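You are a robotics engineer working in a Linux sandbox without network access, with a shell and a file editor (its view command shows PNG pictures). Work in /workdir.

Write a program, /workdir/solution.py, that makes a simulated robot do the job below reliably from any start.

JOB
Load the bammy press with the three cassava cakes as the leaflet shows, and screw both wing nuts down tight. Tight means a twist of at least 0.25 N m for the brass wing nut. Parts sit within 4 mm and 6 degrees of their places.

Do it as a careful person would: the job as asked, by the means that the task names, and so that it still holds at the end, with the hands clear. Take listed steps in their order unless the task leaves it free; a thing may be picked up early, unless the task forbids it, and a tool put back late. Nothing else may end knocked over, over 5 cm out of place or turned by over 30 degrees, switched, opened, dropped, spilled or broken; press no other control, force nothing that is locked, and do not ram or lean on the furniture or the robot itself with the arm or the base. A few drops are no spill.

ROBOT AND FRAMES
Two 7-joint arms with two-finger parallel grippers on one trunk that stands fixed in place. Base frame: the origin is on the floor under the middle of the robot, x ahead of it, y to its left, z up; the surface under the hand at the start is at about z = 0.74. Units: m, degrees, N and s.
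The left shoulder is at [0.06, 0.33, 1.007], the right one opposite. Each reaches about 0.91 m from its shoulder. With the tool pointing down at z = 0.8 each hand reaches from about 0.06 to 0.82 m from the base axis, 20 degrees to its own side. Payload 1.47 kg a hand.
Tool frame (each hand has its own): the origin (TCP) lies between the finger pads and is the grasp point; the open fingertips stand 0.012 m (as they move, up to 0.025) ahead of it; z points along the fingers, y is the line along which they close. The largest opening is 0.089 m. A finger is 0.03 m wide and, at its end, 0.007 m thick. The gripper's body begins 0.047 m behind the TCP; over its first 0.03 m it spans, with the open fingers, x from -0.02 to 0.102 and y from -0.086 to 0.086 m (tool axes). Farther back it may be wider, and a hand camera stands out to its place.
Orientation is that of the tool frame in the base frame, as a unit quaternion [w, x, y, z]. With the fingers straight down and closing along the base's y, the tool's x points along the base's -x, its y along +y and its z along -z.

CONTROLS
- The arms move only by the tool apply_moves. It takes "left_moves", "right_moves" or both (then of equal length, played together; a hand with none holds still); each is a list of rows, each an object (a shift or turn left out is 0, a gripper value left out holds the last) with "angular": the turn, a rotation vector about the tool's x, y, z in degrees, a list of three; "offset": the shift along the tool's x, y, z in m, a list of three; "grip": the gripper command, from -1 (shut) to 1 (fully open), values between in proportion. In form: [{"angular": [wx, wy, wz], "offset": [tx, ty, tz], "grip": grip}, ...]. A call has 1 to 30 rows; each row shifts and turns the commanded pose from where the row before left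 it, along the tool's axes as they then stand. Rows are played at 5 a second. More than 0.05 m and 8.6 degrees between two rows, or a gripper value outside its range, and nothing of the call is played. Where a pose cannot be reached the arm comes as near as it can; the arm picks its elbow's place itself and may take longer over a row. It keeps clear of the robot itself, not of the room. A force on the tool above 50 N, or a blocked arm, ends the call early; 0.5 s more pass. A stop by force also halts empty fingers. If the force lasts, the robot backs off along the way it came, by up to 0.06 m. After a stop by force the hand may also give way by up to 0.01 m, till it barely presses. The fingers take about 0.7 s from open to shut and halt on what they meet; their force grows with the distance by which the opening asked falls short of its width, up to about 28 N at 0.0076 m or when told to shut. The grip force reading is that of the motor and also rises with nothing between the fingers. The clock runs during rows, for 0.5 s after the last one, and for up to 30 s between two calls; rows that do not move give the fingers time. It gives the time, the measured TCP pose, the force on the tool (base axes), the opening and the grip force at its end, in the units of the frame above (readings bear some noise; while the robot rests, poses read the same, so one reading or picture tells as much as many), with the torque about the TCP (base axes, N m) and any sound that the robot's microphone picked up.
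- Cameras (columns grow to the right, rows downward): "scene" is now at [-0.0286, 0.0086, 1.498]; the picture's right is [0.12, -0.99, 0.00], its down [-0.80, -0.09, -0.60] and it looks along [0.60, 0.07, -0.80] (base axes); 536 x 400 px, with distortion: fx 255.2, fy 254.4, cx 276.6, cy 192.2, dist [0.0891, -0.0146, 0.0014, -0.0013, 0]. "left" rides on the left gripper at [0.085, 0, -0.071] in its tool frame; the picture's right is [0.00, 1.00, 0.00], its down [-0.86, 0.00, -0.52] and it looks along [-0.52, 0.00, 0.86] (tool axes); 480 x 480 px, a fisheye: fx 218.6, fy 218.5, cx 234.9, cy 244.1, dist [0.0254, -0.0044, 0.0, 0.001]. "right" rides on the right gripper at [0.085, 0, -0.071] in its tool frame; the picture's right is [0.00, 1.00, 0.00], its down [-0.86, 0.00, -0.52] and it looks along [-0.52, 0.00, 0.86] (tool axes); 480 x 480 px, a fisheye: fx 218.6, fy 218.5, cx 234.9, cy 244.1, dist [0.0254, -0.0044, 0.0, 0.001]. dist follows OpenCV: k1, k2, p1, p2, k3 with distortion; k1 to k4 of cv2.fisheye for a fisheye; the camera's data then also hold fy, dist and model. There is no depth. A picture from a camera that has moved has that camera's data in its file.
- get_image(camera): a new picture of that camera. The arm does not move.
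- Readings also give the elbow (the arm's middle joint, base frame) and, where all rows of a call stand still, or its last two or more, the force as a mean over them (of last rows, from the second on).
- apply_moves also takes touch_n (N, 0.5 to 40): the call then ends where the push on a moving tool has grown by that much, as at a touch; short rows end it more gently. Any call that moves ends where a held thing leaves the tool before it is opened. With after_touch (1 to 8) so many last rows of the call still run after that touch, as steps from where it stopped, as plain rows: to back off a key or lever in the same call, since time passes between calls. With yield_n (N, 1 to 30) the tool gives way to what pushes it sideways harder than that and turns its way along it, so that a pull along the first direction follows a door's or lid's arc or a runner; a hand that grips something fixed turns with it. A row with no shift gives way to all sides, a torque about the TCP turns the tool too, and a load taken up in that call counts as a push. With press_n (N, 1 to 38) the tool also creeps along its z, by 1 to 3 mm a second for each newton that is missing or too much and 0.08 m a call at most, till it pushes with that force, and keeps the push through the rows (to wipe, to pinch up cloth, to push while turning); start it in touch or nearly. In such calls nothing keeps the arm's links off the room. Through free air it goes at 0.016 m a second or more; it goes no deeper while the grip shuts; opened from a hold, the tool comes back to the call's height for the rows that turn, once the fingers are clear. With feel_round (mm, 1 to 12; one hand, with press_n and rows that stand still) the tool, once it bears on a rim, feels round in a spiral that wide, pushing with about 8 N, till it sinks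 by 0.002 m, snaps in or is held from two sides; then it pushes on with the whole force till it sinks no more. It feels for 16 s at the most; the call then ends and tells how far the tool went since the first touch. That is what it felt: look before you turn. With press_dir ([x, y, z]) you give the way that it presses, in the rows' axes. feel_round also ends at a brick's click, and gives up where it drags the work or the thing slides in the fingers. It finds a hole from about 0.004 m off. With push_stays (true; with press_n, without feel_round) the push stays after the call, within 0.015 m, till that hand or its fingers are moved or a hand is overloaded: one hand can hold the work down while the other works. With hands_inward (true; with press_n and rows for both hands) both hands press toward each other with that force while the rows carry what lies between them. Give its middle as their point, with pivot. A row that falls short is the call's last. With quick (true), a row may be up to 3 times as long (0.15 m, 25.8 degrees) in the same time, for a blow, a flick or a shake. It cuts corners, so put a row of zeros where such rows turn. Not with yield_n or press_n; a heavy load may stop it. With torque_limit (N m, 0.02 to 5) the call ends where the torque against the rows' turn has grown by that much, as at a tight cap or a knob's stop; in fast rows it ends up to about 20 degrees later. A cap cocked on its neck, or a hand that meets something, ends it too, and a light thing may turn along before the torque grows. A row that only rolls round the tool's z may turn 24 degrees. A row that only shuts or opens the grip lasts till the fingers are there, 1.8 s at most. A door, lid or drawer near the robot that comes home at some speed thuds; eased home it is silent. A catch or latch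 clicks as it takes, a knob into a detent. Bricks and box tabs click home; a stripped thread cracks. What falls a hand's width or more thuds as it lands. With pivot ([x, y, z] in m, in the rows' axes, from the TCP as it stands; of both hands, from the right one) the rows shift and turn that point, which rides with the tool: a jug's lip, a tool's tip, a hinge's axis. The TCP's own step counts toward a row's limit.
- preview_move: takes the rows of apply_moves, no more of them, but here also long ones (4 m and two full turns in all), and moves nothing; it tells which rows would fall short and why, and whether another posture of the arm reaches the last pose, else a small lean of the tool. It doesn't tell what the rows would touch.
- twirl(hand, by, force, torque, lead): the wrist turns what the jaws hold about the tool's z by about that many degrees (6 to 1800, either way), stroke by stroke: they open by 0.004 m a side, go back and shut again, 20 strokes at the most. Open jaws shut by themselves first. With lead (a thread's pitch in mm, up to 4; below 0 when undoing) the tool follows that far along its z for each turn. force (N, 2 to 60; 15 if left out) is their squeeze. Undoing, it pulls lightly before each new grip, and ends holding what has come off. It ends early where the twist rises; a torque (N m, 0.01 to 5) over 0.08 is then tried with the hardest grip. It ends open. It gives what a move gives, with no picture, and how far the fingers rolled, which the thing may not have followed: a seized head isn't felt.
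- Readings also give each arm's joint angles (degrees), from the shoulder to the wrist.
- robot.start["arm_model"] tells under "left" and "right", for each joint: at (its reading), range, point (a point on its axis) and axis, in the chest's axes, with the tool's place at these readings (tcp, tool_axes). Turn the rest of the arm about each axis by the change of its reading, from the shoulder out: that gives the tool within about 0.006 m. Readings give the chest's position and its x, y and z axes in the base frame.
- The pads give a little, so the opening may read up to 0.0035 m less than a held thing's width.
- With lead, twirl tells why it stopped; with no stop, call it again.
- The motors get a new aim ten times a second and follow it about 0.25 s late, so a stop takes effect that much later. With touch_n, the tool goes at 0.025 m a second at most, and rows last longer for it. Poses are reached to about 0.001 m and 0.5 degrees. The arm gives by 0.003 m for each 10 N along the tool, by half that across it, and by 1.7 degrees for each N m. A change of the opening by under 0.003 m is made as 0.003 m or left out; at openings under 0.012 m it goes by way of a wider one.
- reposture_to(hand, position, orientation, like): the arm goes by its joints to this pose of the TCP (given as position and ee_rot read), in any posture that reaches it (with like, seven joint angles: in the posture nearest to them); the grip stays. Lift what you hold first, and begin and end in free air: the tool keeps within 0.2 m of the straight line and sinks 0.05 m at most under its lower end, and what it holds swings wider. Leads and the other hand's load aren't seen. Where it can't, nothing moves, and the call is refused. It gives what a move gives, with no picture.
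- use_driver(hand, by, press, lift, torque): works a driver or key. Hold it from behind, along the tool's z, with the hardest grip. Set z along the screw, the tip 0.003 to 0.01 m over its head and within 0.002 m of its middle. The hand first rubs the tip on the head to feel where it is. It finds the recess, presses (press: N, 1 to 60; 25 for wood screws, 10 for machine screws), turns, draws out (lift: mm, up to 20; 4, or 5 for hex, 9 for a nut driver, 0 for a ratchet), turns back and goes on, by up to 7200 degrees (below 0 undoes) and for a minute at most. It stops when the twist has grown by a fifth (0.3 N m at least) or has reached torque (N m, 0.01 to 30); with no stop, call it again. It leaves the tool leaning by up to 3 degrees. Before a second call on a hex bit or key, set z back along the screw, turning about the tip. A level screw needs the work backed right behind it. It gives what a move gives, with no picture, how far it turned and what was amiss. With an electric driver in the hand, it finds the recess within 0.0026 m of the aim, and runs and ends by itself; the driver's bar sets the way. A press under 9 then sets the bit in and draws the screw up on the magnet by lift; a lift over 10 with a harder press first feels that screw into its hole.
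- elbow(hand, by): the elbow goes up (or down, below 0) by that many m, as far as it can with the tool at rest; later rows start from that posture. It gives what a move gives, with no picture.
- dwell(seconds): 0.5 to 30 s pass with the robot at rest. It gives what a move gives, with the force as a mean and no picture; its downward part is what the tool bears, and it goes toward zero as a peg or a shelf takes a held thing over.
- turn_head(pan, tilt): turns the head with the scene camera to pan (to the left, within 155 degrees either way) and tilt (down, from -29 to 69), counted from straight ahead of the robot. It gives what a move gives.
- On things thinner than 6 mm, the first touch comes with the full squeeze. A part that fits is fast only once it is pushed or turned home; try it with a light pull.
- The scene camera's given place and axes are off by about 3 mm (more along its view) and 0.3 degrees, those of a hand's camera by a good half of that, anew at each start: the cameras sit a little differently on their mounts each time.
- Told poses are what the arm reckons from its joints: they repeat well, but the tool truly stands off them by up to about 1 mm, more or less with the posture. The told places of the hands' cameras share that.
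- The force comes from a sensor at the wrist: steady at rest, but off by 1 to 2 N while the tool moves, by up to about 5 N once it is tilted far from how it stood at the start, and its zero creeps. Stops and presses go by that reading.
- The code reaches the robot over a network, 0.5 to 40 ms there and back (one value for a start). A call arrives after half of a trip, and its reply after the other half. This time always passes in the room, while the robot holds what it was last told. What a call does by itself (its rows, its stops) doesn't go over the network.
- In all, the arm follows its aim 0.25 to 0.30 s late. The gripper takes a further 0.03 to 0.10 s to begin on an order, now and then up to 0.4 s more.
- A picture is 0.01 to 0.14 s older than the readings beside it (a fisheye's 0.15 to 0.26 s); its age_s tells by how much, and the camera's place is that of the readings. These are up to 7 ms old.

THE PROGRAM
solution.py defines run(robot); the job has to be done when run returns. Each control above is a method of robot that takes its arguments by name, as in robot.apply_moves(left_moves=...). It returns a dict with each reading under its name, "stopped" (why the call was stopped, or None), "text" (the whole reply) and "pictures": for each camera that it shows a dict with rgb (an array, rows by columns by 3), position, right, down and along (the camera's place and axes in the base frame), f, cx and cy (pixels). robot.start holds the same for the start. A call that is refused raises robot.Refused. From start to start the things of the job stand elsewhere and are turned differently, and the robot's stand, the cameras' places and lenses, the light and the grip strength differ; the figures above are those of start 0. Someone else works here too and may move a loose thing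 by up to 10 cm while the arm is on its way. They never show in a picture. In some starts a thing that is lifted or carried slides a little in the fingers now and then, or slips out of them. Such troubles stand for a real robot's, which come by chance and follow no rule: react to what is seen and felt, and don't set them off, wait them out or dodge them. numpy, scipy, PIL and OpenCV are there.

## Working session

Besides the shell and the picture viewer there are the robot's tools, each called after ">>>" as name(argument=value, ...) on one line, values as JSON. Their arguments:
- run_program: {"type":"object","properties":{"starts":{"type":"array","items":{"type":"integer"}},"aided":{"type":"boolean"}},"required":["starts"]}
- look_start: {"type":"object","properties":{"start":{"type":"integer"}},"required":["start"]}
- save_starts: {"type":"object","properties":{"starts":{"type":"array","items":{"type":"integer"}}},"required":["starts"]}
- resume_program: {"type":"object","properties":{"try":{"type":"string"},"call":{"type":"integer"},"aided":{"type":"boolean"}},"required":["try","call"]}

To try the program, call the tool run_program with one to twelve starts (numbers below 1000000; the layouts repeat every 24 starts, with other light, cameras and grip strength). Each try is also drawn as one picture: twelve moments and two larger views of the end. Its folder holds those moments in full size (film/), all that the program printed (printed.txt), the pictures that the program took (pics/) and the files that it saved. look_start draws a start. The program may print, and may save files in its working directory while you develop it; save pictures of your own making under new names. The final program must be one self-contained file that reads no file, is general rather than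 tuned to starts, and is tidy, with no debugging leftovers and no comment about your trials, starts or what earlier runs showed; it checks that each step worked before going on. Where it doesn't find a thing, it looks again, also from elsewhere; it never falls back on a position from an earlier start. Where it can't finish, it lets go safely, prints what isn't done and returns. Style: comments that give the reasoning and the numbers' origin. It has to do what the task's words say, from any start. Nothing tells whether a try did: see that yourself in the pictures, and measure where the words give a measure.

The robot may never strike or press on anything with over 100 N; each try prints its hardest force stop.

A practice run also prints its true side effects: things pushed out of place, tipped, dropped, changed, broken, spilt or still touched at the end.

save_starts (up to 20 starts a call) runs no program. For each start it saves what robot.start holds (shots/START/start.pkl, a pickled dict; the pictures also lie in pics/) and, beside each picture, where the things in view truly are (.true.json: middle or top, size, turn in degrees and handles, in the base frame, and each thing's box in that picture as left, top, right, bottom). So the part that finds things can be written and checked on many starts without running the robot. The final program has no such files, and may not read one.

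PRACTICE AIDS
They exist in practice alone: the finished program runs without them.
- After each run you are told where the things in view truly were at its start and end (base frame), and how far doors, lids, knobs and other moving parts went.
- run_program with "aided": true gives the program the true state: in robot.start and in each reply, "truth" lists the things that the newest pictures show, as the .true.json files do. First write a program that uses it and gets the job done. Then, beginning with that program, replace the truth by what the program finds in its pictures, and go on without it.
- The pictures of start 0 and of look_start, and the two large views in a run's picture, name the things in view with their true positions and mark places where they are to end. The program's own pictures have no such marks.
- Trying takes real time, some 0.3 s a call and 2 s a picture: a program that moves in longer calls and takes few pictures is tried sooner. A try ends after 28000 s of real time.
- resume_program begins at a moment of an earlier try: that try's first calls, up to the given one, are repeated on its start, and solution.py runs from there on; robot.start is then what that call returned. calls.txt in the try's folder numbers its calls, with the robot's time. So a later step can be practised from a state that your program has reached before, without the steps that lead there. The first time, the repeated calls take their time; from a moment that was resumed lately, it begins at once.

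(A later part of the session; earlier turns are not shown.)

```bash
cd /workdir; ls; wc -l src/*.py dev/*.py; cat src/a_geometry.py src/b_shapes.py
```

```text
__pycache__
dev
mk.sh
pics
runs
shots
solution.py
src
src_old
src_v1
start0
t_layout.py
v
   179 src/a_geometry.py
   126 src/b_shapes.py
   195 src/c_view.py
   211 src/d_world.py
   144 src/e_arm.py
   210 src/f_plan.py
   334 src/g_job.py
    34 dev/base0.py
    16 dev/c1.py
    12 dev/c2.py
    39 dev/c3.py
    19 dev/cal0.py
    37 dev/cam0.py
    26 dev/col.py
    51 dev/hook.py
    18 dev/lay.py
    81 dev/lib.py
    50 dev/m1.py
    25 dev/m2.py
    14 dev/m3.py
    18 dev/m4.py
    17 dev/m5.py
    49 dev/p1.py
     7 dev/p2.py
     5 dev/s1.py
    16 dev/s2.py
    30 dev/s3.py
    13 dev/s4.py
    22 dev/s5.py
    19 dev/s6.py
     9 dev/s7.py
    14 dev/s8.py
    11 dev/show.py
    23 dev/sum.py
    38 dev/x_mech0.py
    16 dev/x_mech1.py
    19 dev/x_mech2.py
    16 dev/x_mech3.py
    24 dev/x_mech4.py
    18 dev/x_survey.py
  2205 total
import dataclasses
import functools
import itertools

import cv2
import numpy as np
from scipy.spatial import ConvexHull
from scipy.spatial.transform import Rotation

MM = 0.001
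TABLE = 0.74
UP = np.array([0.0, 0.0, 1.0])


# ---------------------------------------------------------------- frames
# A pose is a 4 x 4 matrix; angles are in degrees unless named otherwise.

def frame(position=(0, 0, 0), axes=np.eye(3)):
    pose = np.eye(4)
    pose[:3, :3], pose[:3, 3] = axes, position
    return pose


def shift(x=0.0, y=0.0, z=0.0):
    return frame((x, y, z))


def turn(x=0.0, y=0.0, z=0.0):
    return frame(axes=Rotation.from_rotvec([x, y, z], degrees=True).as_matrix())


def inverse(pose):
    return frame(-pose[:3, 3] @ pose[:3, :3], pose[:3, :3].T)


def carry(pose, points):
    return np.asarray(points) @ pose[:3, :3].T + pose[:3, 3]


def unit(vectors):
    return vectors / np.maximum(np.linalg.norm(vectors, axis=-1, keepdims=True), 1e-12)


def wrap(angle, period=360.0):
    return (angle + period / 2) % period - period / 2


def bearing(vector):
    return np.degrees(np.arctan2(vector[1], vector[0]))


def heading(pose):
    return bearing(pose[:2, 0])


def lean(pose):
    """Angle between the pose's z and the vertical, whichever way up it is."""
    return np.degrees(np.arccos(min(1.0, abs(pose[2, 2]))))


def turn_between(a, b):
    """Rotation vector, in a's axes, that turns pose a into pose b."""
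    return Rotation.from_matrix(a[:3, :3].T @ b[:3, :3]).as_rotvec(degrees=True)


def apart(a, b):
    """Distance of two poses as seen from above."""
    return np.linalg.norm(a[:2, 3] - b[:2, 3])


def standing(x, y, z=TABLE, yaw=0.0):
    return shift(x, y, z) @ turn(z=yaw)


def nudged(pose, step, axes=np.eye(3)):
    """The pose shifted by step[:3] and turned about its origin by step[3:], along the given axes."""
    spin = Rotation.from_rotvec(axes @ step[3:], degrees=True).as_matrix()
    return frame(pose[:3, 3] + axes @ step[:3], spin @ pose[:3, :3])


# ---------------------------------------------------------------- solids

class Solid:
    """A convex body from its corners in mm: face planes, and points along its edges."""

    def __init__(self, corners, spacing=3 * MM):
        self.corners, self.spacing = np.asarray(corners, float) * MM, spacing
        hull = ConvexHull(self.corners)
        self.triangles = self.corners[hull.simplices]
        self.planes = np.unique(hull.equations.round(6), axis=0)
        self.middle = (self.corners.min(0) + self.corners.max(0)) / 2
        self.radius = np.linalg.norm(self.corners - self.middle, axis=1).max()
        rows = []
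        for face, neighbours in enumerate(hull.neighbors):
            for k, other in enumerate(neighbours):
                first, second = hull.equations[[face, other], :3]
                if face < other and first @ second < 0.9999:
                    a, b = np.delete(self.triangles[face], k, 0)
                    count = max(1, round(np.linalg.norm(b - a) / spacing))
                    rows += [(a + (b - a) * (i + 0.5) / count, unit(b - a), first, second)
                             for i in range(count)]
        self.points, self.tangents, self.face_a, self.face_b = np.array(rows).transpose(1, 0, 2)

    def skin(self):
        """Points all over the surface, corners included."""
        points = [self.corners]
        for a, b, c in self.triangles:
            count = int(max(np.linalg.norm([b - a, c - b, a - c], axis=1)) / self.spacing) + 1
            i, j = np.tril_indices(count + 1)
            points.append(a + np.outer(i / count, b - a) + np.outer(j / count, c - b))
        points = np.vstack(points)
        return points[np.unique((points / self.spacing).round(), axis=0, return_index=True)[1]]

    def contour(self, eye):
        """Points, tangents and outward directions of the outline as seen from eye."""
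        sight = eye - self.points
        on = ((sight * self.face_a).sum(1) > 0) != ((sight * self.face_b).sum(1) > 0)
        return self.points[on], self.tangents[on], unit(self.face_a[on] + self.face_b[on])

    def entry(self, eye, rays):
        """How far each unit ray from eye runs before it enters the body (inf if it misses)."""
        result = np.full(len(rays), np.inf)
        to_middle = self.middle - eye
        near = to_middle @ to_middle - (rays @ to_middle) ** 2 < self.radius ** 2
        slope = rays[near] @ self.planes[:, :3].T
        cut = -(self.planes[:, :3] @ eye + self.planes[:, 3]) / np.where(abs(slope) < 1e-9, 1e-9, slope)
        enter = np.where(slope <= -1e-9, cut, 0).max(1)
        leave = np.where(slope > -1e-9, cut, np.inf).min(1)
        result[near] = np.where((enter > 0) & (enter < leave), enter, np.inf)
        return result

    def top(self, pose, spots, margin):
        """Height of the body over each (x, y) spot, once it is widened by margin (0 beside it)."""
        normals = self.planes[:, :3] @ pose[:3, :3].T
        offsets = self.planes[:, 3] - normals @ pose[:3, 3] - margin * np.linalg.norm(normals[:, :2], axis=1)
        upper = normals[:, 2] > -1e-6
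        cut = -(spots @ normals[:, :2].T + offsets) / np.where(upper, np.maximum(normals[:, 2], 1e-6), normals[:, 2])
        high = cut[..., upper].min(-1)
        return np.where(high > cut[..., ~upper].max(-1), high, 0)


def block(x, y, z, spacing=3 * MM):
    return Solid(list(itertools.product(x, y, z)), spacing)


def lathe(profile, at=(0, 0), sides=40, spacing=3 * MM):
    """A body of revolution from (radius, height) pairs."""
    angles = np.arange(sides) * 2 * np.pi / sides
    return Solid([(at[0] + r * np.cos(a), at[1] + r * np.sin(a), z) for r, z in profile for a in angles], spacing)


class Marks:
    """Lines on a part's surface, in mm and anticlockwise, with the colour mix in which they stand out.

    A width of 0 is a step, brighter on the inner side; else a bright line that wide.
    """

    def __init__(self, lines, mix, width=0.0):
        points, tangents = np.array(lines, float).transpose(1, 0, 2)
        self.points, self.tangents = points * MM, unit(tangents)
        self.outward = unit(np.cross(self.tangents, UP))
        self.mix, self.width = np.array(mix, float), width * MM


def circles(middles, radius, count):
    spokes = [np.array([np.cos(a), np.sin(a), 0]) for a in np.arange(count) * 2 * np.pi / count]
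    return [(middle + radius * spoke, np.cross(UP, spoke)) for middle in middles for spoke in spokes]


def polyline(corners, spacing):
    lines = []
    for a, b in zip(np.array(corners), np.array(corners[1:])):
        count = int(np.linalg.norm(b - a) / spacing)
        lines += [(a + (b - a) * i / count, b - a) for i in range(1, count)]
    return lines


def rectangle(x, y, z, spacing=4):
    return polyline([(x, -y, z), (x, y, z), (-x, y, z), (-x, -y, z), (x, -y, z)], spacing)


# ---------------------------------------------------------------- the things
# Sizes in mm, measured from the parts. Each thing's origin is the middle of its underside, x along its length.

NOT_BLUE = (1.0, 0.0, -0.62)    # this mix of red, green and blue is nearly nil on the table, in light or shade
SIDES = (-1, 1)


class Shape:
    """What a kind of thing looks like.

    colour names its class of pixels and level the height (mm) at which most of that shows from above.
    Its lines are the marks, and the outline of the outlined solids in the colour mix given;
    they may be off by slop pixels.
    """

    def __init__(self, name, solids, colour=None, level=0, marks=(), outlined=(), mix=NOT_BLUE, slop=1.0):
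        self.name, self.solids, self.colour, self.level = name, solids, colour, level * MM
        self.marks, self.outlined, self.mix, self.slop = marks, outlined, np.array(mix, float), slop
        self.corners = np.vstack([solid.corners for solid in solids])
        self.half_length, self.half_width, self.height = self.corners.max(0)
        self.round, self.long = self.half_length < 1.2 * self.half_width, self.half_length > 0.1
        # Some things show other lines when they are held, in the press, or fallen over.
        self.held = self.seated = self.fallen = self

    def skin(self):
        return np.vstack([solid.skin() for solid in self.solids])


def press_shape():
    plank = block((-170.7, 170.7), (-55, 55), (0, 30))
    fences = [block((-100, 100), (43 * side, 52 * side), (30, 39)) for side in SIDES]
    fences += [block((122 * side, 131 * side), (-30, 30), (30, 39)) for side in SIDES]
    posts = [lathe([(radius, 30), (radius, top)], (148 * side, 0), 16)
             for side in SIDES for radius, top in ((8.5, 102), (4, 137))]
    nails = circles([(158 * i, 40 * j, 31.5) for i in SIDES for j in SIDES], 3.6, 16)
    return Shape("press", [plank, *fences, *posts], "brown", 30,
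                 [Marks(rectangle(170.7, 55, 30, 6), NOT_BLUE), Marks(nails, (-0.2, 0.4, 0.6))])


def pan_shape():
    walls = [block((-120, 120), (39.5 * side, 41 * side), (0, 18)) for side in SIDES]
    walls += [block((118.5 * side, 120 * side), (-41, 41), (0, 18)) for side in SIDES]
    return Shape("pan", [block((-120, 120), (-41, 41), (0, 4), 8 * MM), *walls], "grey", 12,
                 [Marks(rectangle(120.3, 41, 18), (0.5, 0.7, -0.6))])


def ring_shape():
    angles = np.linspace(0, 2 * np.pi, 21)
    staves = [Solid([(r * np.cos(a), r * np.sin(a), z) for r in (27.3, 29.5) for a in pair for z in (0, 38)], 10 * MM)
              for pair in zip(angles, angles[1:])]
    ring = Shape("ring", staves, "steel", 38, [Marks(circles([(0, 0, 38)], 27.9, 72), (0.8, 0.2, -0.2), 2.5)])
    ring.fallen = Shape("ring", staves, outlined=[lathe([(29.5, 0), (29.5, 38)])])
    return ring


def cake_shape():
    body = lathe([(22.1, 0), (24.8, 3.7), (24.8, 20), (23, 22)])
    cake = Shape("cake", [body], "white", 22, outlined=[body], mix=(1, 0, -0.45))
    squeezed = Solid(body.corners / MM * (1.03, 0.87, 1))
    cake.held = Shape("cake", [squeezed], outlined=[squeezed], mix=cake.mix, slop=1.5)
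    cake.seated = Shape("cake", [body], marks=[Marks(circles([(0, 0, 22)], 21.9, 48), (0.5, 0.5, 0))])
    return cake


def plunger_shape():
    solids = [lathe([(23, 0), (25.5, 2.8), (25.5, 16.5), (24, 18)]), lathe([(11.7, 18), (11.7, 44.6), (10.7, 45.6)], sides=24)]
    return Shape("plunger", solids, "tan", 17, outlined=solids, mix=(0.5, 0.5, -0.9))


def bar_shape():
    holes = circles([(148 * side, 0, 22) for side in SIDES], 5.1, 20)
    return Shape("bar", [block((-168, 168), (-17, 17), (0, 22), 8 * MM)], "brown", 22,
                 [Marks(rectangle(168, 16.8, 22, 5), NOT_BLUE), Marks(holes, (-1, 0, 0))])


def nut_shape():
    hub, wing = lathe([(11, 0), (8, 12.4)], sides=24), ((8.5, 3), (22.4, 17.4), (18, 23.4), (14.4, 22.3), (6, 12.4))
    wings = [Solid([(x * side, y, z) for x, z in wing for y in (-2, 2)], 2 * MM) for side in SIDES]
    top = [Marks(circles([(0, 0, 12.4)], 3.8, 20), (-0.7, -0.5, 0.2)), Marks(circles([(0, 0, 12.4)], 8, 32), (0.5, 0.5, -0.6))]
    nut = Shape("nut", [hub, *wings], "brass", 12, top, wings, (0.3, 0.6, -0.7))
    nut.fallen = Shape("nut", nut.solids, outlined=nut.solids, mix=nut.mix)
    return nut


def board_shape():
    return Shape("board", [block((-130, 130), (-42.5, 42.5), (0, 12))], "green", 12,
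                 [Marks(rectangle(130, 42.5, 12, 8), (-0.4, 1.3, -0.8))], slop=2)


def leaflet_shape():
    """It stands like a tent; the foot and the sides of each leaf are its lines."""
    leaves = [polyline([(x * side, y * side, z) for x, y, z in ((-210, 0, 265), (-210, -96, 0), (210, -96, 0), (210, 0, 265))], 10)
              for side in SIDES]
    tent = Solid([(210 * side, y, z) for side in SIDES for y, z in ((-96, 0), (96, 0), (0, 265))], 50 * MM)
    return Shape("leaflet", [tent], "paper", 0, [Marks(leaves[0] + leaves[1], (1, 0, -0.3))], slop=2)


PRESS, PAN, RING, CAKE, PLUNGER = press_shape(), pan_shape(), ring_shape(), cake_shape(), plunger_shape()
BAR, NUT, BOARD, LEAFLET = bar_shape(), nut_shape(), board_shape(), leaflet_shape()
COUNT = {PRESS: 1, BAR: 1, PAN: 1, BOARD: 1, LEAFLET: 1, PLUNGER: 3, CAKE: 3, RING: 3, NUT: 2}


def fingertip(opening):
    """How far the fingertips stand ahead of the TCP: they swing on 55 mm links, 12 mm ahead when open."""
    sine = 0.645 - (0.0887 - opening) / 2 / 0.055
    return 0.012 + 0.055 * (np.sqrt(1 - sine ** 2) - 0.764)


GRIPPER_BODY = [block((-24, 32), (-52, 52), (-80, -46), 10 * MM), block((-55, 40), (-52, 52), (-200, -75), 14 * MM),
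                block((72, 108), (-15, 15), (-97, -59), 8 * MM)]    # the last is the camera


@functools.lru_cache(None)
def hand_shape(opening):
    """The gripper in the tool frame, at an opening in whole mm."""
    half, tip = opening / 2, fingertip(opening * MM) / MM
    knuckle_y, knuckle_z = (np.interp(opening, [0, 27, 62, 89], track) for track in ([50, 64, 78, 86], [-35, -41, -51, -64]))
    link = (half, tip - 36), (half + 13, tip - 37), (knuckle_y, knuckle_z), (knuckle_y, knuckle_z - 6), (half / 2 + 8, -50)
    fingers = [solid for side in SIDES for solid in (
        block((-15, 15), (side * half, side * (half + 7)), (tip - 9, tip)),
        block((-15.5, 15.5), (side * half, side * (half + 12)), (tip - 38, tip - 9), 5 * MM),
        Solid([(x, side * y, z) for x in (-15, 15) for y, z in link], 8 * MM))]
    return Shape("hand", GRIPPER_BODY + fingers)
```

```bash
cd /workdir; cat src/c_view.py src/d_world.py
```

```text
# ---------------------------------------------------------------- pictures

TABLE_COLOUR = np.array([88.0, 110.0, 134.0])    # the blue of the table under even light


def sample(image, pixels):
    """The image's values at pixels of any shape (..., 2), interpolated."""
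    flat = pixels.reshape(-1, pixels.shape[-2] if pixels.ndim > 2 else 1, 2).astype(np.float32)
    values = cv2.remap(image, flat, None, cv2.INTER_LINEAR)
    return values.reshape(pixels.shape[:-1] + image.shape[2:])


class View:
    """A picture of a hand's fisheye camera, with the place that it was taken from."""

    def __init__(self, picture, tool, opening, mount, bias):
        left, _, right = np.linalg.svd(np.array([picture["right"], picture["down"], picture["along"]]).T)
        self.told = bias @ frame(picture["position"], left @ right)
        self.focal = np.array([picture["f"], picture["fy"]])
        self.centre = np.array([picture["cx"], picture["cy"]])
        self.dist = np.r_[picture["dist"][::-1], 1.0]
        self.tool, self.opening = tool, opening
        self.remount(mount)
        # Each camera has its own cast and exposure: scale the channels till the table has its usual blue.
        image = cv2.GaussianBlur(picture["rgb"].astype(np.float32), (0, 0), 0.6)
        some = image[:300:3, ::3].reshape(-1, 3)
        blue = some[(some[:, 2] > 1.25 * some[:, 0]) & (some[:, 2] > 1.08 * some[:, 1]) & (some[:, 2] > 50)]
        gain = TABLE_COLOUR / np.median(blue, 0) if len(blue) > 300 else np.ones(3)
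        self.image = image * gain.astype(np.float32)
        rows, columns = np.indices(image.shape[:2])
        self.lit = np.hypot(rows - self.centre[1], columns - self.centre[0]) < 238    # the fisheye's circle
        self.lit[:2] = self.lit[-2:] = self.lit[:, :2] = self.lit[:, -2:] = False

    def clear(self):
        """The pixels that show the room and not the hand, with a few to spare."""
        grid = np.indices(self.lit.shape)[::-1, ::4, ::4].transpose(1, 2, 0)
        seen = self.shows(self.eye + self.rays(grid.reshape(-1, 2))).reshape(grid.shape[:2])
        return cv2.resize(cv2.erode(seen.astype(np.float32), np.ones((3, 3))), self.lit.shape[::-1])

    @functools.lru_cache(32)
    def pixels_of(self, colour):
        """1 where the picture has that colour. Ratios to the table's colour hold in light and shade."""
        red, light, blue = np.log((self.image + 4) / (TABLE_COLOUR + 4)).transpose(2, 0, 1)
        warm, green = red - blue, light - (red + blue) / 2
        grey = (warm > 0.35) & (warm < 0.8) & (abs(green) < 0.08)
        return {"blue": (abs(warm) < 0.2) & (light > -0.6), "paper": (warm > 0.35) & (green < 0.05),
                "grey": grey, "white": grey & (light > 0.1), "steel": np.clip(warm / 0.25 - 0.6, 0, 1) * (warm < 0.7),
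                "brown": (warm > 0.75) & (green < -0.03), "tan": (warm > 0.8) & (green > 0) & (green < 0.11 * warm),
                "brass": (warm > 0.65) & (green > 0.12 * warm), "green": (warm < 0.6) & (green > 0.15)}[colour].astype(np.float32)

    def remount(self, mount):
        """Correct the told place by the mount's error: a shift and a turn along the camera's axes."""
        self.pose = nudged(self.told, mount, self.told[:3, :3])
        self.eye = self.pose[:3, 3]

    def move(self, correction):
        """Correct the arm's reckoning of where the picture was taken."""
        self.told, self.pose, self.tool = correction @ self.told, correction @ self.pose, correction @ self.tool
        self.eye = self.pose[:3, 3]

    def project(self, points):
        local = (np.asarray(points) - self.eye) @ self.pose[:3, :3]
        off = np.hypot(local[..., 0], local[..., 1])
        angle = np.arctan2(off, local[..., 2])
        scale = angle * np.polyval(self.dist, angle ** 2) / np.maximum(off, 1e-12)
        return local[..., :2] * scale[..., None] * self.focal + self.centre

    def rays(self, pixels):
        flat = (np.asarray(pixels, float) - self.centre) / self.focal
        angle = bent = np.linalg.norm(flat, axis=-1)
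        for _ in range(5):
            angle = bent / np.polyval(self.dist, angle ** 2)
        local = np.concatenate([unit(flat) * np.sin(angle)[..., None], np.cos(angle)[..., None]], -1)
        return local @ self.pose[:3, :3].T

    def on_level(self, pixels, z):
        rays = self.rays(pixels)
        return self.eye + rays * ((z - self.eye[2]) / np.minimum(rays[..., 2:], -1e-3))

    def depth(self, things, points):
        """Distance from the eye, on the way through each point, to the first of the (shape, pose) things."""
        result = np.full(len(points), np.inf)
        rays = unit(points - self.eye)
        for shape, pose in things:
            eye, local = carry(inverse(pose), self.eye), rays @ pose[:3, :3]
            for solid in shape.solids:
                result = np.minimum(result, solid.entry(eye, local))
        return result

    def shows(self, points, things=()):
        """Which points lie in the picture and are hidden neither by the hand nor by the things."""
        columns, rows = np.clip(self.project(points), 0, np.array(self.lit.shape[::-1]) - 1).round().astype(int).T
        cover = self.depth([(hand_shape(round(self.opening / MM)), self.tool), *things], points)
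        return self.lit[rows, columns] & (cover > np.linalg.norm(points - self.eye, axis=1) - 1 * MM)


# ---------------------------------------------------------------- fitting a shape to pictures

def traces(view, shape, pose, others):
    """The visible lines of a shape, in groups: points, tangents, outward directions, mix, width."""
    eye = carry(inverse(pose), view.eye)
    groups = [(m.points, m.tangents, m.outward, m.mix, m.width) for m in shape.marks if eye[2] > m.points[:, 2].min()]
    if shape.outlined:
        points, tangents, outward = map(np.vstack, zip(*[solid.contour(eye) for solid in shape.outlined]))
        # Only the outer outline counts: where the part lies over itself there is little to see.
        aside = unit(np.cross(tangents, points - eye))
        aside *= np.sign((aside * outward).sum(1))[:, None]
        free = np.isinf(view.depth([(shape, pose)], carry(pose, points + 0.6 * MM * aside)))
        groups.append((points[free], tangents[free], aside[free], shape.mix, 0.0))
    for points, tangents, outward, mix, width in groups:
        seen = view.shows(carry(pose, points), [(shape, pose), *others])
        if seen.any():
            yield points[seen], tangents[seen], outward[seen], mix, width


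def seek(view, pose, trace, reach):
    """Look across each point of a trace for its line: pixel found, the normal there, and the contrast."""
    points, tangents, outward, mix, width = trace
    pixels = view.project(carry(pose, points))
    along = unit(view.project(carry(pose, points + 0.1 * MM * tangents)) - pixels)
    out = view.project(carry(pose, points + 0.1 * MM * outward)) - pixels
    normal = along[:, ::-1] * [1, -1]
    per_metre = (normal * out).sum(1) / (0.1 * MM)
    normal *= np.sign(per_metre)[:, None]
    steps = np.arange(-reach, reach + 0.1, 0.5)
    grey = view.image @ mix.astype(np.float32)

    def profile(offset):
        line = pixels[:, None] + (steps + np.reshape(offset, (-1, 1)))[..., None] * normal[:, None]
        return sum(sample(grey, line + k * along[:, None]) for k in (-1, 0, 1)) / 3

    if width:
        flank = width * abs(per_metre) / 2 + 1.3
        inner = np.maximum(flank - 2.3, 0)
        rise, fall = profile(-inner) - profile(-flank), profile(inner) - profile(flank)
        response = (rise + fall) / 2 - 0.2 * abs(rise - fall)
    else:
        response = profile(-1.0) - profile(1.0)
    before, peak, after = response[:, :-2], response[:, 1:-1], response[:, 2:]
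    peaks = np.where((peak >= before) & (peak >= after), np.maximum(peak, 0), 0)
    best = np.arange(len(peaks)), (peaks * (1 - 0.4 * (steps[1:-1] / reach) ** 2)).argmax(1)    # the nearer the better
    bend = np.maximum(2 * peak[best] - before[best] - after[best], 1e-6)
    offset = steps[1:-1][best[1]] + np.clip(0.25 * (after[best] - before[best]) / bend, -0.25, 0.25)
    return pixels + offset[:, None] * normal, normal, peaks[best]


class Fit:
    """The pose that lays a shape's lines on those of the pictures.

    spread says how far off the guess may be (m and degrees, along axes); reaches are the search
    widths in pixels, round by round. With mount given, the camera's mount is fitted as well.
    score is the share of the visible lines that were found where the fitted pose puts them.
    """

    MOUNT_SPREAD = np.array([3 * MM, 3 * MM, 5 * MM, 0.3, 0.3, 0.3])    # from the robot's description

    def __init__(self, views, shape, guess, spread, reaches=(6, 4, 2.5, 2), others=(), axes=np.eye(3), mount=None):
        spread = np.r_[spread, self.MOUNT_SPREAD] if mount is not None else np.array(spread, float)
        state = np.zeros(len(spread)) if mount is None else np.r_[np.zeros(6), mount] / spread
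        self.pose, self.mount, self.score, self.count = guess, mount, 0.0, 0

        def settle(state):
            self.pose = nudged(guess, (state * spread)[:6], axes)
            if mount is not None:
                self.mount = (state * spread)[6:]
                for view in views:
                    view.remount(self.mount)

        def misses(state):
            settle(state)
            return np.concatenate([((view.project(carry(self.pose, points)) - pixels) * normal).sum(1)
                                   for view, points, pixels, normal, _ in found])

        for reach in reaches:
            settle(state)
            found = [(view, trace[0], *seek(view, self.pose, trace, reach))
                     for view in views for trace in traces(view, shape, self.pose, others)]
            self.count = sum(len(entry[1]) for entry in found)
            if self.count < 8:
                self.score = 0.0
                return
            contrast = np.concatenate([entry[4] for entry in found])
            trust = contrast ** 2 / (contrast ** 2 + 8.0 ** 2)
            miss = misses(state)
            slopes = np.array([(misses(state + 1e-3 * step) - miss) / 1e-3 for step in np.eye(len(state))]).T
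            change = np.zeros(len(state))
            for width in np.geomspace(reach / 2, reach / 5, 6):
                weight = trust / (1 + ((miss + slopes @ change) / width) ** 2) ** 2
                normal_matrix = slopes.T @ (slopes * weight[:, None]) + np.eye(len(state))
                change = -np.linalg.solve(normal_matrix, slopes.T @ (weight * miss) + state)
            state = state + change
            self.score = float(np.mean((abs(misses(state)) < shape.slop) & (contrast > 5)))


# ---------------------------------------------------------------- finding things

# How far a fit may move from its guess: x, y, z in m, then turns about them in degrees.
SLIDING = (10 * MM, 10 * MM, 1e-6, 1e-4, 1e-4, 8)
FREE = (10 * MM, 10 * MM, 6 * MM, 12, 12, 8)
WIDE_SEARCH = (10, 6, 4, 2.5, 2)


def overhead(views, colour, level, cell, area):
    """Lay the pictures out on a level as seen from above: the spots, their share of a colour, and which are seen."""
    eyes = np.array([view.eye[:2] for view in views])
    low, high = np.maximum(eyes.min(0) - 0.34, area[0]), np.minimum(eyes.max(0) + 0.34, area[1])
    spots = np.stack(np.meshgrid(*map(np.arange, low, high, (cell, cell)), [level], indexing="ij"), -1)[:, :, 0]
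    total, weight = np.zeros((2, *spots.shape[:2]), np.float32)
    for view in views:
        pixels, distance = view.project(spots), np.linalg.norm(spots - view.eye, axis=-1)
        # The nearest camera counts most; past 55 degrees from the vertical things hide each other.
        trust = sample(view.clear, pixels) * (view.eye[2] - level > 0.57 * distance) / distance ** 6
        total += trust * sample(view.pixels_of(colour), pixels)
        weight += trust
    return spots, total / np.maximum(weight, 1e-6), (weight > 0).astype(np.float32)


@functools.lru_cache(None)
def stencil(shape, yaw, cell):
    """Masks of a shape's footprint and of a band round it, each summing to 1."""
    fine, band = cell / 3, max(2 * cell, 5 * MM)
    size = 2 * int((np.hypot(shape.half_length, shape.half_width) + 2 * band) / cell) + 1
    inside = np.zeros((3 * size, 3 * size), np.uint8)
    for solid in shape.solids:
        corners = carry(turn(z=yaw), solid.corners)[:, 1::-1] / fine + (3 * size - 1) / 2
        cv2.fillConvexPoly(inside, cv2.convexHull(corners.round().astype(np.int32)), 1)
    away = cv2.distanceTransform(1 - inside, cv2.DIST_L2, 3) * fine
    masks = [cv2.resize(np.float32(mask), (size, size), interpolation=cv2.INTER_AREA)
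             for mask in (inside, (away > 1.5 * MM) & (away < 1.5 * MM + band))]
    return [mask / mask.sum() for mask in masks]


def likely_poses(views, shape, area):
    """Upright poses on the table at which the shape's colour fills its footprint and ends there, best first."""
    cell = 4 * MM if shape.long else 2 * MM
    spots, share, seen = overhead(views, shape.colour, TABLE + shape.level, cell, area)
    yaws = [0] if shape.round else range(0, 180, 3 if shape.long else 15)
    scores = []
    for yaw in yaws:
        (inside, inside_seen), (band, band_seen) = (
            [cv2.filter2D(layer, -1, mask, borderType=cv2.BORDER_CONSTANT) for layer in (share, seen)]
            for mask in stencil(shape, yaw, cell))
        scores.append(inside / np.maximum(inside_seen, 0.8) - band / np.maximum(band_seen, 0.5))
    best, which = np.max(scores, 0), np.argmax(scores, 0)
    for _ in range(COUNT[shape] + 2):
        at = np.unravel_index(best.argmax(), best.shape)
        # A ring's rim and a nut's wings never fill their footprint, and the tall leaflet spills over its own.
        if best[at] < (0.3 if shape in (RING, NUT, LEAFLET) else 0.5):
            return
        yield standing(*spots[at][:2], TABLE, yaws[which[at]])
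        best[np.linalg.norm(spots - spots[at], axis=-1) < (0.1 if shape.long else 0.035)] = 0


class Relief:
    """The height of whatever stands on the table, each thing widened by a margin, on a grid of 1 mm."""

    CORNER = np.array([0.1, -0.9])

    def __init__(self, bodies, margin):
        self.heights = np.full((1100, 1900), TABLE, np.float32)
        for shape, pose in bodies:
            for solid in shape.solids:
                corners = carry(pose, solid.corners)[:, :2]
                (i0, i1), (j0, j1) = self.cells(np.array([corners.min(0) - margin, corners.max(0) + margin + MM]))
                spots = np.mgrid[i0:i1, j0:j1].transpose(1, 2, 0) * MM + self.CORNER
                self.heights[i0:i1, j0:j1] = np.maximum(self.heights[i0:i1, j0:j1], solid.top(pose, spots, margin))

    def cells(self, points):
        cells = np.clip((points[..., :2] - self.CORNER) / MM + 0.5, 0, np.array(self.heights.shape) - 1).astype(int)
        return cells[..., 0], cells[..., 1]

    def under(self, points):
        return self.heights[self.cells(points)]

    def lift(self, points):
        """How far the points have to rise to be clear (below 0 if they are)."""
        return float((self.under(points) - points[:, 2]).max())


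class Thing:
    def __init__(self, shape, pose):
        self.shape, self.pose = shape, pose
        self.fixed = shape in (PRESS, LEAFLET)    # also true of a part once it is in its place
        self.failed = []                          # tool poses in which a grasp on it went wrong

    @property
    def middle(self):
        return carry(self.pose, UP * self.shape.height / 2)


def look_of(shape, pose):
    return shape.fallen if pose[2, 2] < 0.7 else shape


def attitudes(shape, yaw):
    """Ways in which a thing may lie, 15 degrees apart; a long one hardly turns from the yaw that it had."""
    if shape.long:
        return [turn(z=yaw + z) @ turn(y=y) @ turn(x=x) for z in range(-12, 13, 3) for y in (-18, -12, -6, 0, 6, 12, 18)
                for x in (-30, -15, 0, 15, 30)]
    # Rings and cakes are the same either way up.
    tilts = range(0, 91 if shape in (RING, CAKE) else 181, 15)
    return [turn(z=z) @ turn(x=x) for x in tilts
            for z in np.arange(0, 360, 15 / max(np.sin(np.radians(x)), 0.04 if shape.round else 1))]


def hunt(views, shape, near, radius, others):
    """The best fit of a thing that lies in any attitude, on whatever is there, within the radius of a pose."""
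    ground, centring = Relief(others, 0), shift(z=-shape.height / 2)
    steps = np.arange(-radius, radius + MM, 3 * MM)
    spots = np.array([(x, y, 0) for x in steps for y in steps if np.hypot(x, y) <= radius]) + near[:3, 3] * (1, 1, 0)
    blurred = [cv2.GaussianBlur(view.image, (0, 0), 1.0) for view in views]
    guesses = []
    for attitude in attitudes(shape, heading(near)):
        # Let it sink on each spot till it rests, and see how much of its lines shows there.
        skin = carry(attitude @ centring, shape.skin[::len(shape.skin) // 200 + 1])
        rests = spots + UP * (ground.under(spots[:, None] + skin) - skin[:, 2]).max(1, keepdims=True)
        typical = shift(*near[:2, 3], np.median(rests[:, 2])) @ attitude @ centring
        strength = []
        for view, image in zip(views, blurred):
            for points, _, outward, mix, width in traces(view, look_of(shape, attitude), typical, ()):
                points, outward = carry(attitude @ centring, points[::2]), carry(attitude, outward[::2])
                inner, on, outer = (sample(image, view.project(rests[:, None] + points + side * outward)) @ mix
                                    for side in (-2.5 * MM, 0, 2.5 * MM))
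                strength.append(np.clip(on - (inner + outer) / 2 if width else inner - outer, -5, 15))
        if strength:
            strength = np.hstack(strength).mean(1)
            guesses += [(strength[k], shift(*rests[k]) @ attitude @ centring) for k in np.argsort(-strength)[:2]]
    guesses.sort(key=lambda guess: -guess[0])
    fits = [Fit(views, look_of(shape, guess), guess, FREE, others=others) for _, guess in guesses[:30]]
    # A true fit shows enough of the thing, and neither floats nor cuts into what it lies on.
    fits = [fit for fit in fits if fit.count >= 25 and abs(ground.lift(carry(fit.pose, shape.skin))) < 8 * MM]
    return max(fits, key=lambda fit: fit.score, default=None)


class World:
    """What is known of the table and the things on it."""

    def __init__(self, views):
        spots, blue, seen = overhead(views, "blue", TABLE, 10 * MM, ((0.1, -0.9), (1.1, 1.0)))
        rows, columns = (np.flatnonzero(blue.sum(axis) > 0.25 * seen.sum(axis) + 5) for axis in (1, 0))
        self.area = spots[rows[0], columns[0], :2], spots[rows[-1], columns[-1], :2]
        self.things = []

    def of(self, shape):
        return [thing for thing in self.things if thing.shape is shape]

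    def loose(self, shape):
        return [thing for thing in self.of(shape) if not thing.fixed]

    def bodies(self, but=None, near=None):
        """Shapes and poses of the things: all but one, and if asked only those near a pose."""
        return [(thing.shape, thing.pose) for thing in self.things if thing is not but
                and (near is None or apart(thing.pose, near) < 0.2 + thing.shape.half_length)]

    def measure(self, thing, views):
        """Fit a thing afresh from about where it is thought to be. It stands level unless it plainly does not."""
        shape, others = thing.shape, self.bodies(thing, thing.pose)
        views = sorted(views, key=lambda view: np.linalg.norm(view.eye - thing.middle))[:3]
        level, ground = standing(*thing.middle[:2], TABLE, heading(thing.pose)), Relief(others, 0)
        if shape.long:
            # The search places long things less well along their length than across it.
            guesses = [level @ shift(x=along) for along in (0, -12 * MM, 12 * MM)]
        else:
            guesses = [shift(z=z - TABLE) @ level for z in {TABLE, float(ground.under(level[:3, 3]))}]
        best = max((Fit(views, shape, guess, SLIDING, WIDE_SEARCH, others) for guess in guesses), key=lambda fit: fit.score)
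        odd = []
        if lean(thing.pose) > 1 or thing.pose[2, 3] > TABLE + 15 * MM:
            odd.append(Fit(views, look_of(shape, thing.pose), thing.pose, FREE, others=others))
        propped = ground.lift(carry(best.pose, shape.corners)) > 3 * MM
        if not shape.long and max(fit.score for fit in [best, *odd]) < (0.85 if propped else 0.6):
            odd.append(hunt(views, shape, shift(*thing.middle), 15 * MM, others))
        odd = max(filter(None, odd), key=lambda fit: fit.score, default=None)
        if odd: dbg('      odd', shape.name, 'level %.2f odd %.2f %.0f deg' % (best.score, odd.score, lean(odd.pose)))  # dev
        if odd and odd.score > best.score + 0.12 and (lean(odd.pose) > 8 or odd.pose[2, 3] > best.pose[2, 3] + 6 * MM):
            best = odd
        thing.pose = best.pose
        return best.score

    def discover(self, views, shape):
        """Add the things of a kind that the pictures show on the table and that are not known yet."""
        for pose in likely_poses(views, shape, self.area):
            if any(np.all(abs(carry(inverse(thing.pose), pose[:3, 3])[:2]) < (thing.shape.half_length, thing.shape.half_width))
                   for thing in self.things if thing.shape is not BOARD or shape is BOARD):
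                continue    # that colour belongs to a known thing
            new = Thing(shape, pose)
            if len(self.of(shape)) < COUNT[shape] and self.measure(new, views) > 0.5:
                dbg('      found', shape.name, new.middle, 'lean %.0f' % lean(new.pose)) if len(views) < 3 else 0  # dev
                self.things.append(new)

    def review(self, view, wanted=None):
        """Forget the loose things that a picture shows to be gone, and find where they are now."""
        for thing in [thing for thing in self.things if not thing.fixed]:
            others = self.bodies(thing, thing.pose)
            plain = (np.linalg.norm(thing.middle[:2] - view.eye[:2]) < view.eye[2] - TABLE
                     and view.shows(carry(thing.pose, thing.shape.corners), others).mean() > 0.7)
            if plain or thing is wanted:
                fit = Fit([view], look_of(thing.shape, thing.pose), thing.pose, SLIDING, WIDE_SEARCH, others)
                if fit.score < 0.3 or apart(fit.pose, thing.pose) > 9 * MM:
                    dbg('      gone', thing.shape.name, thing.middle, '%.2f %.0f' % (fit.score, apart(fit.pose, thing.pose) / MM))  # dev
                    self.things.remove(thing)
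        for shape in COUNT:
            if len(self.of(shape)) < COUNT[shape]:
                self.discover([view], shape)
```

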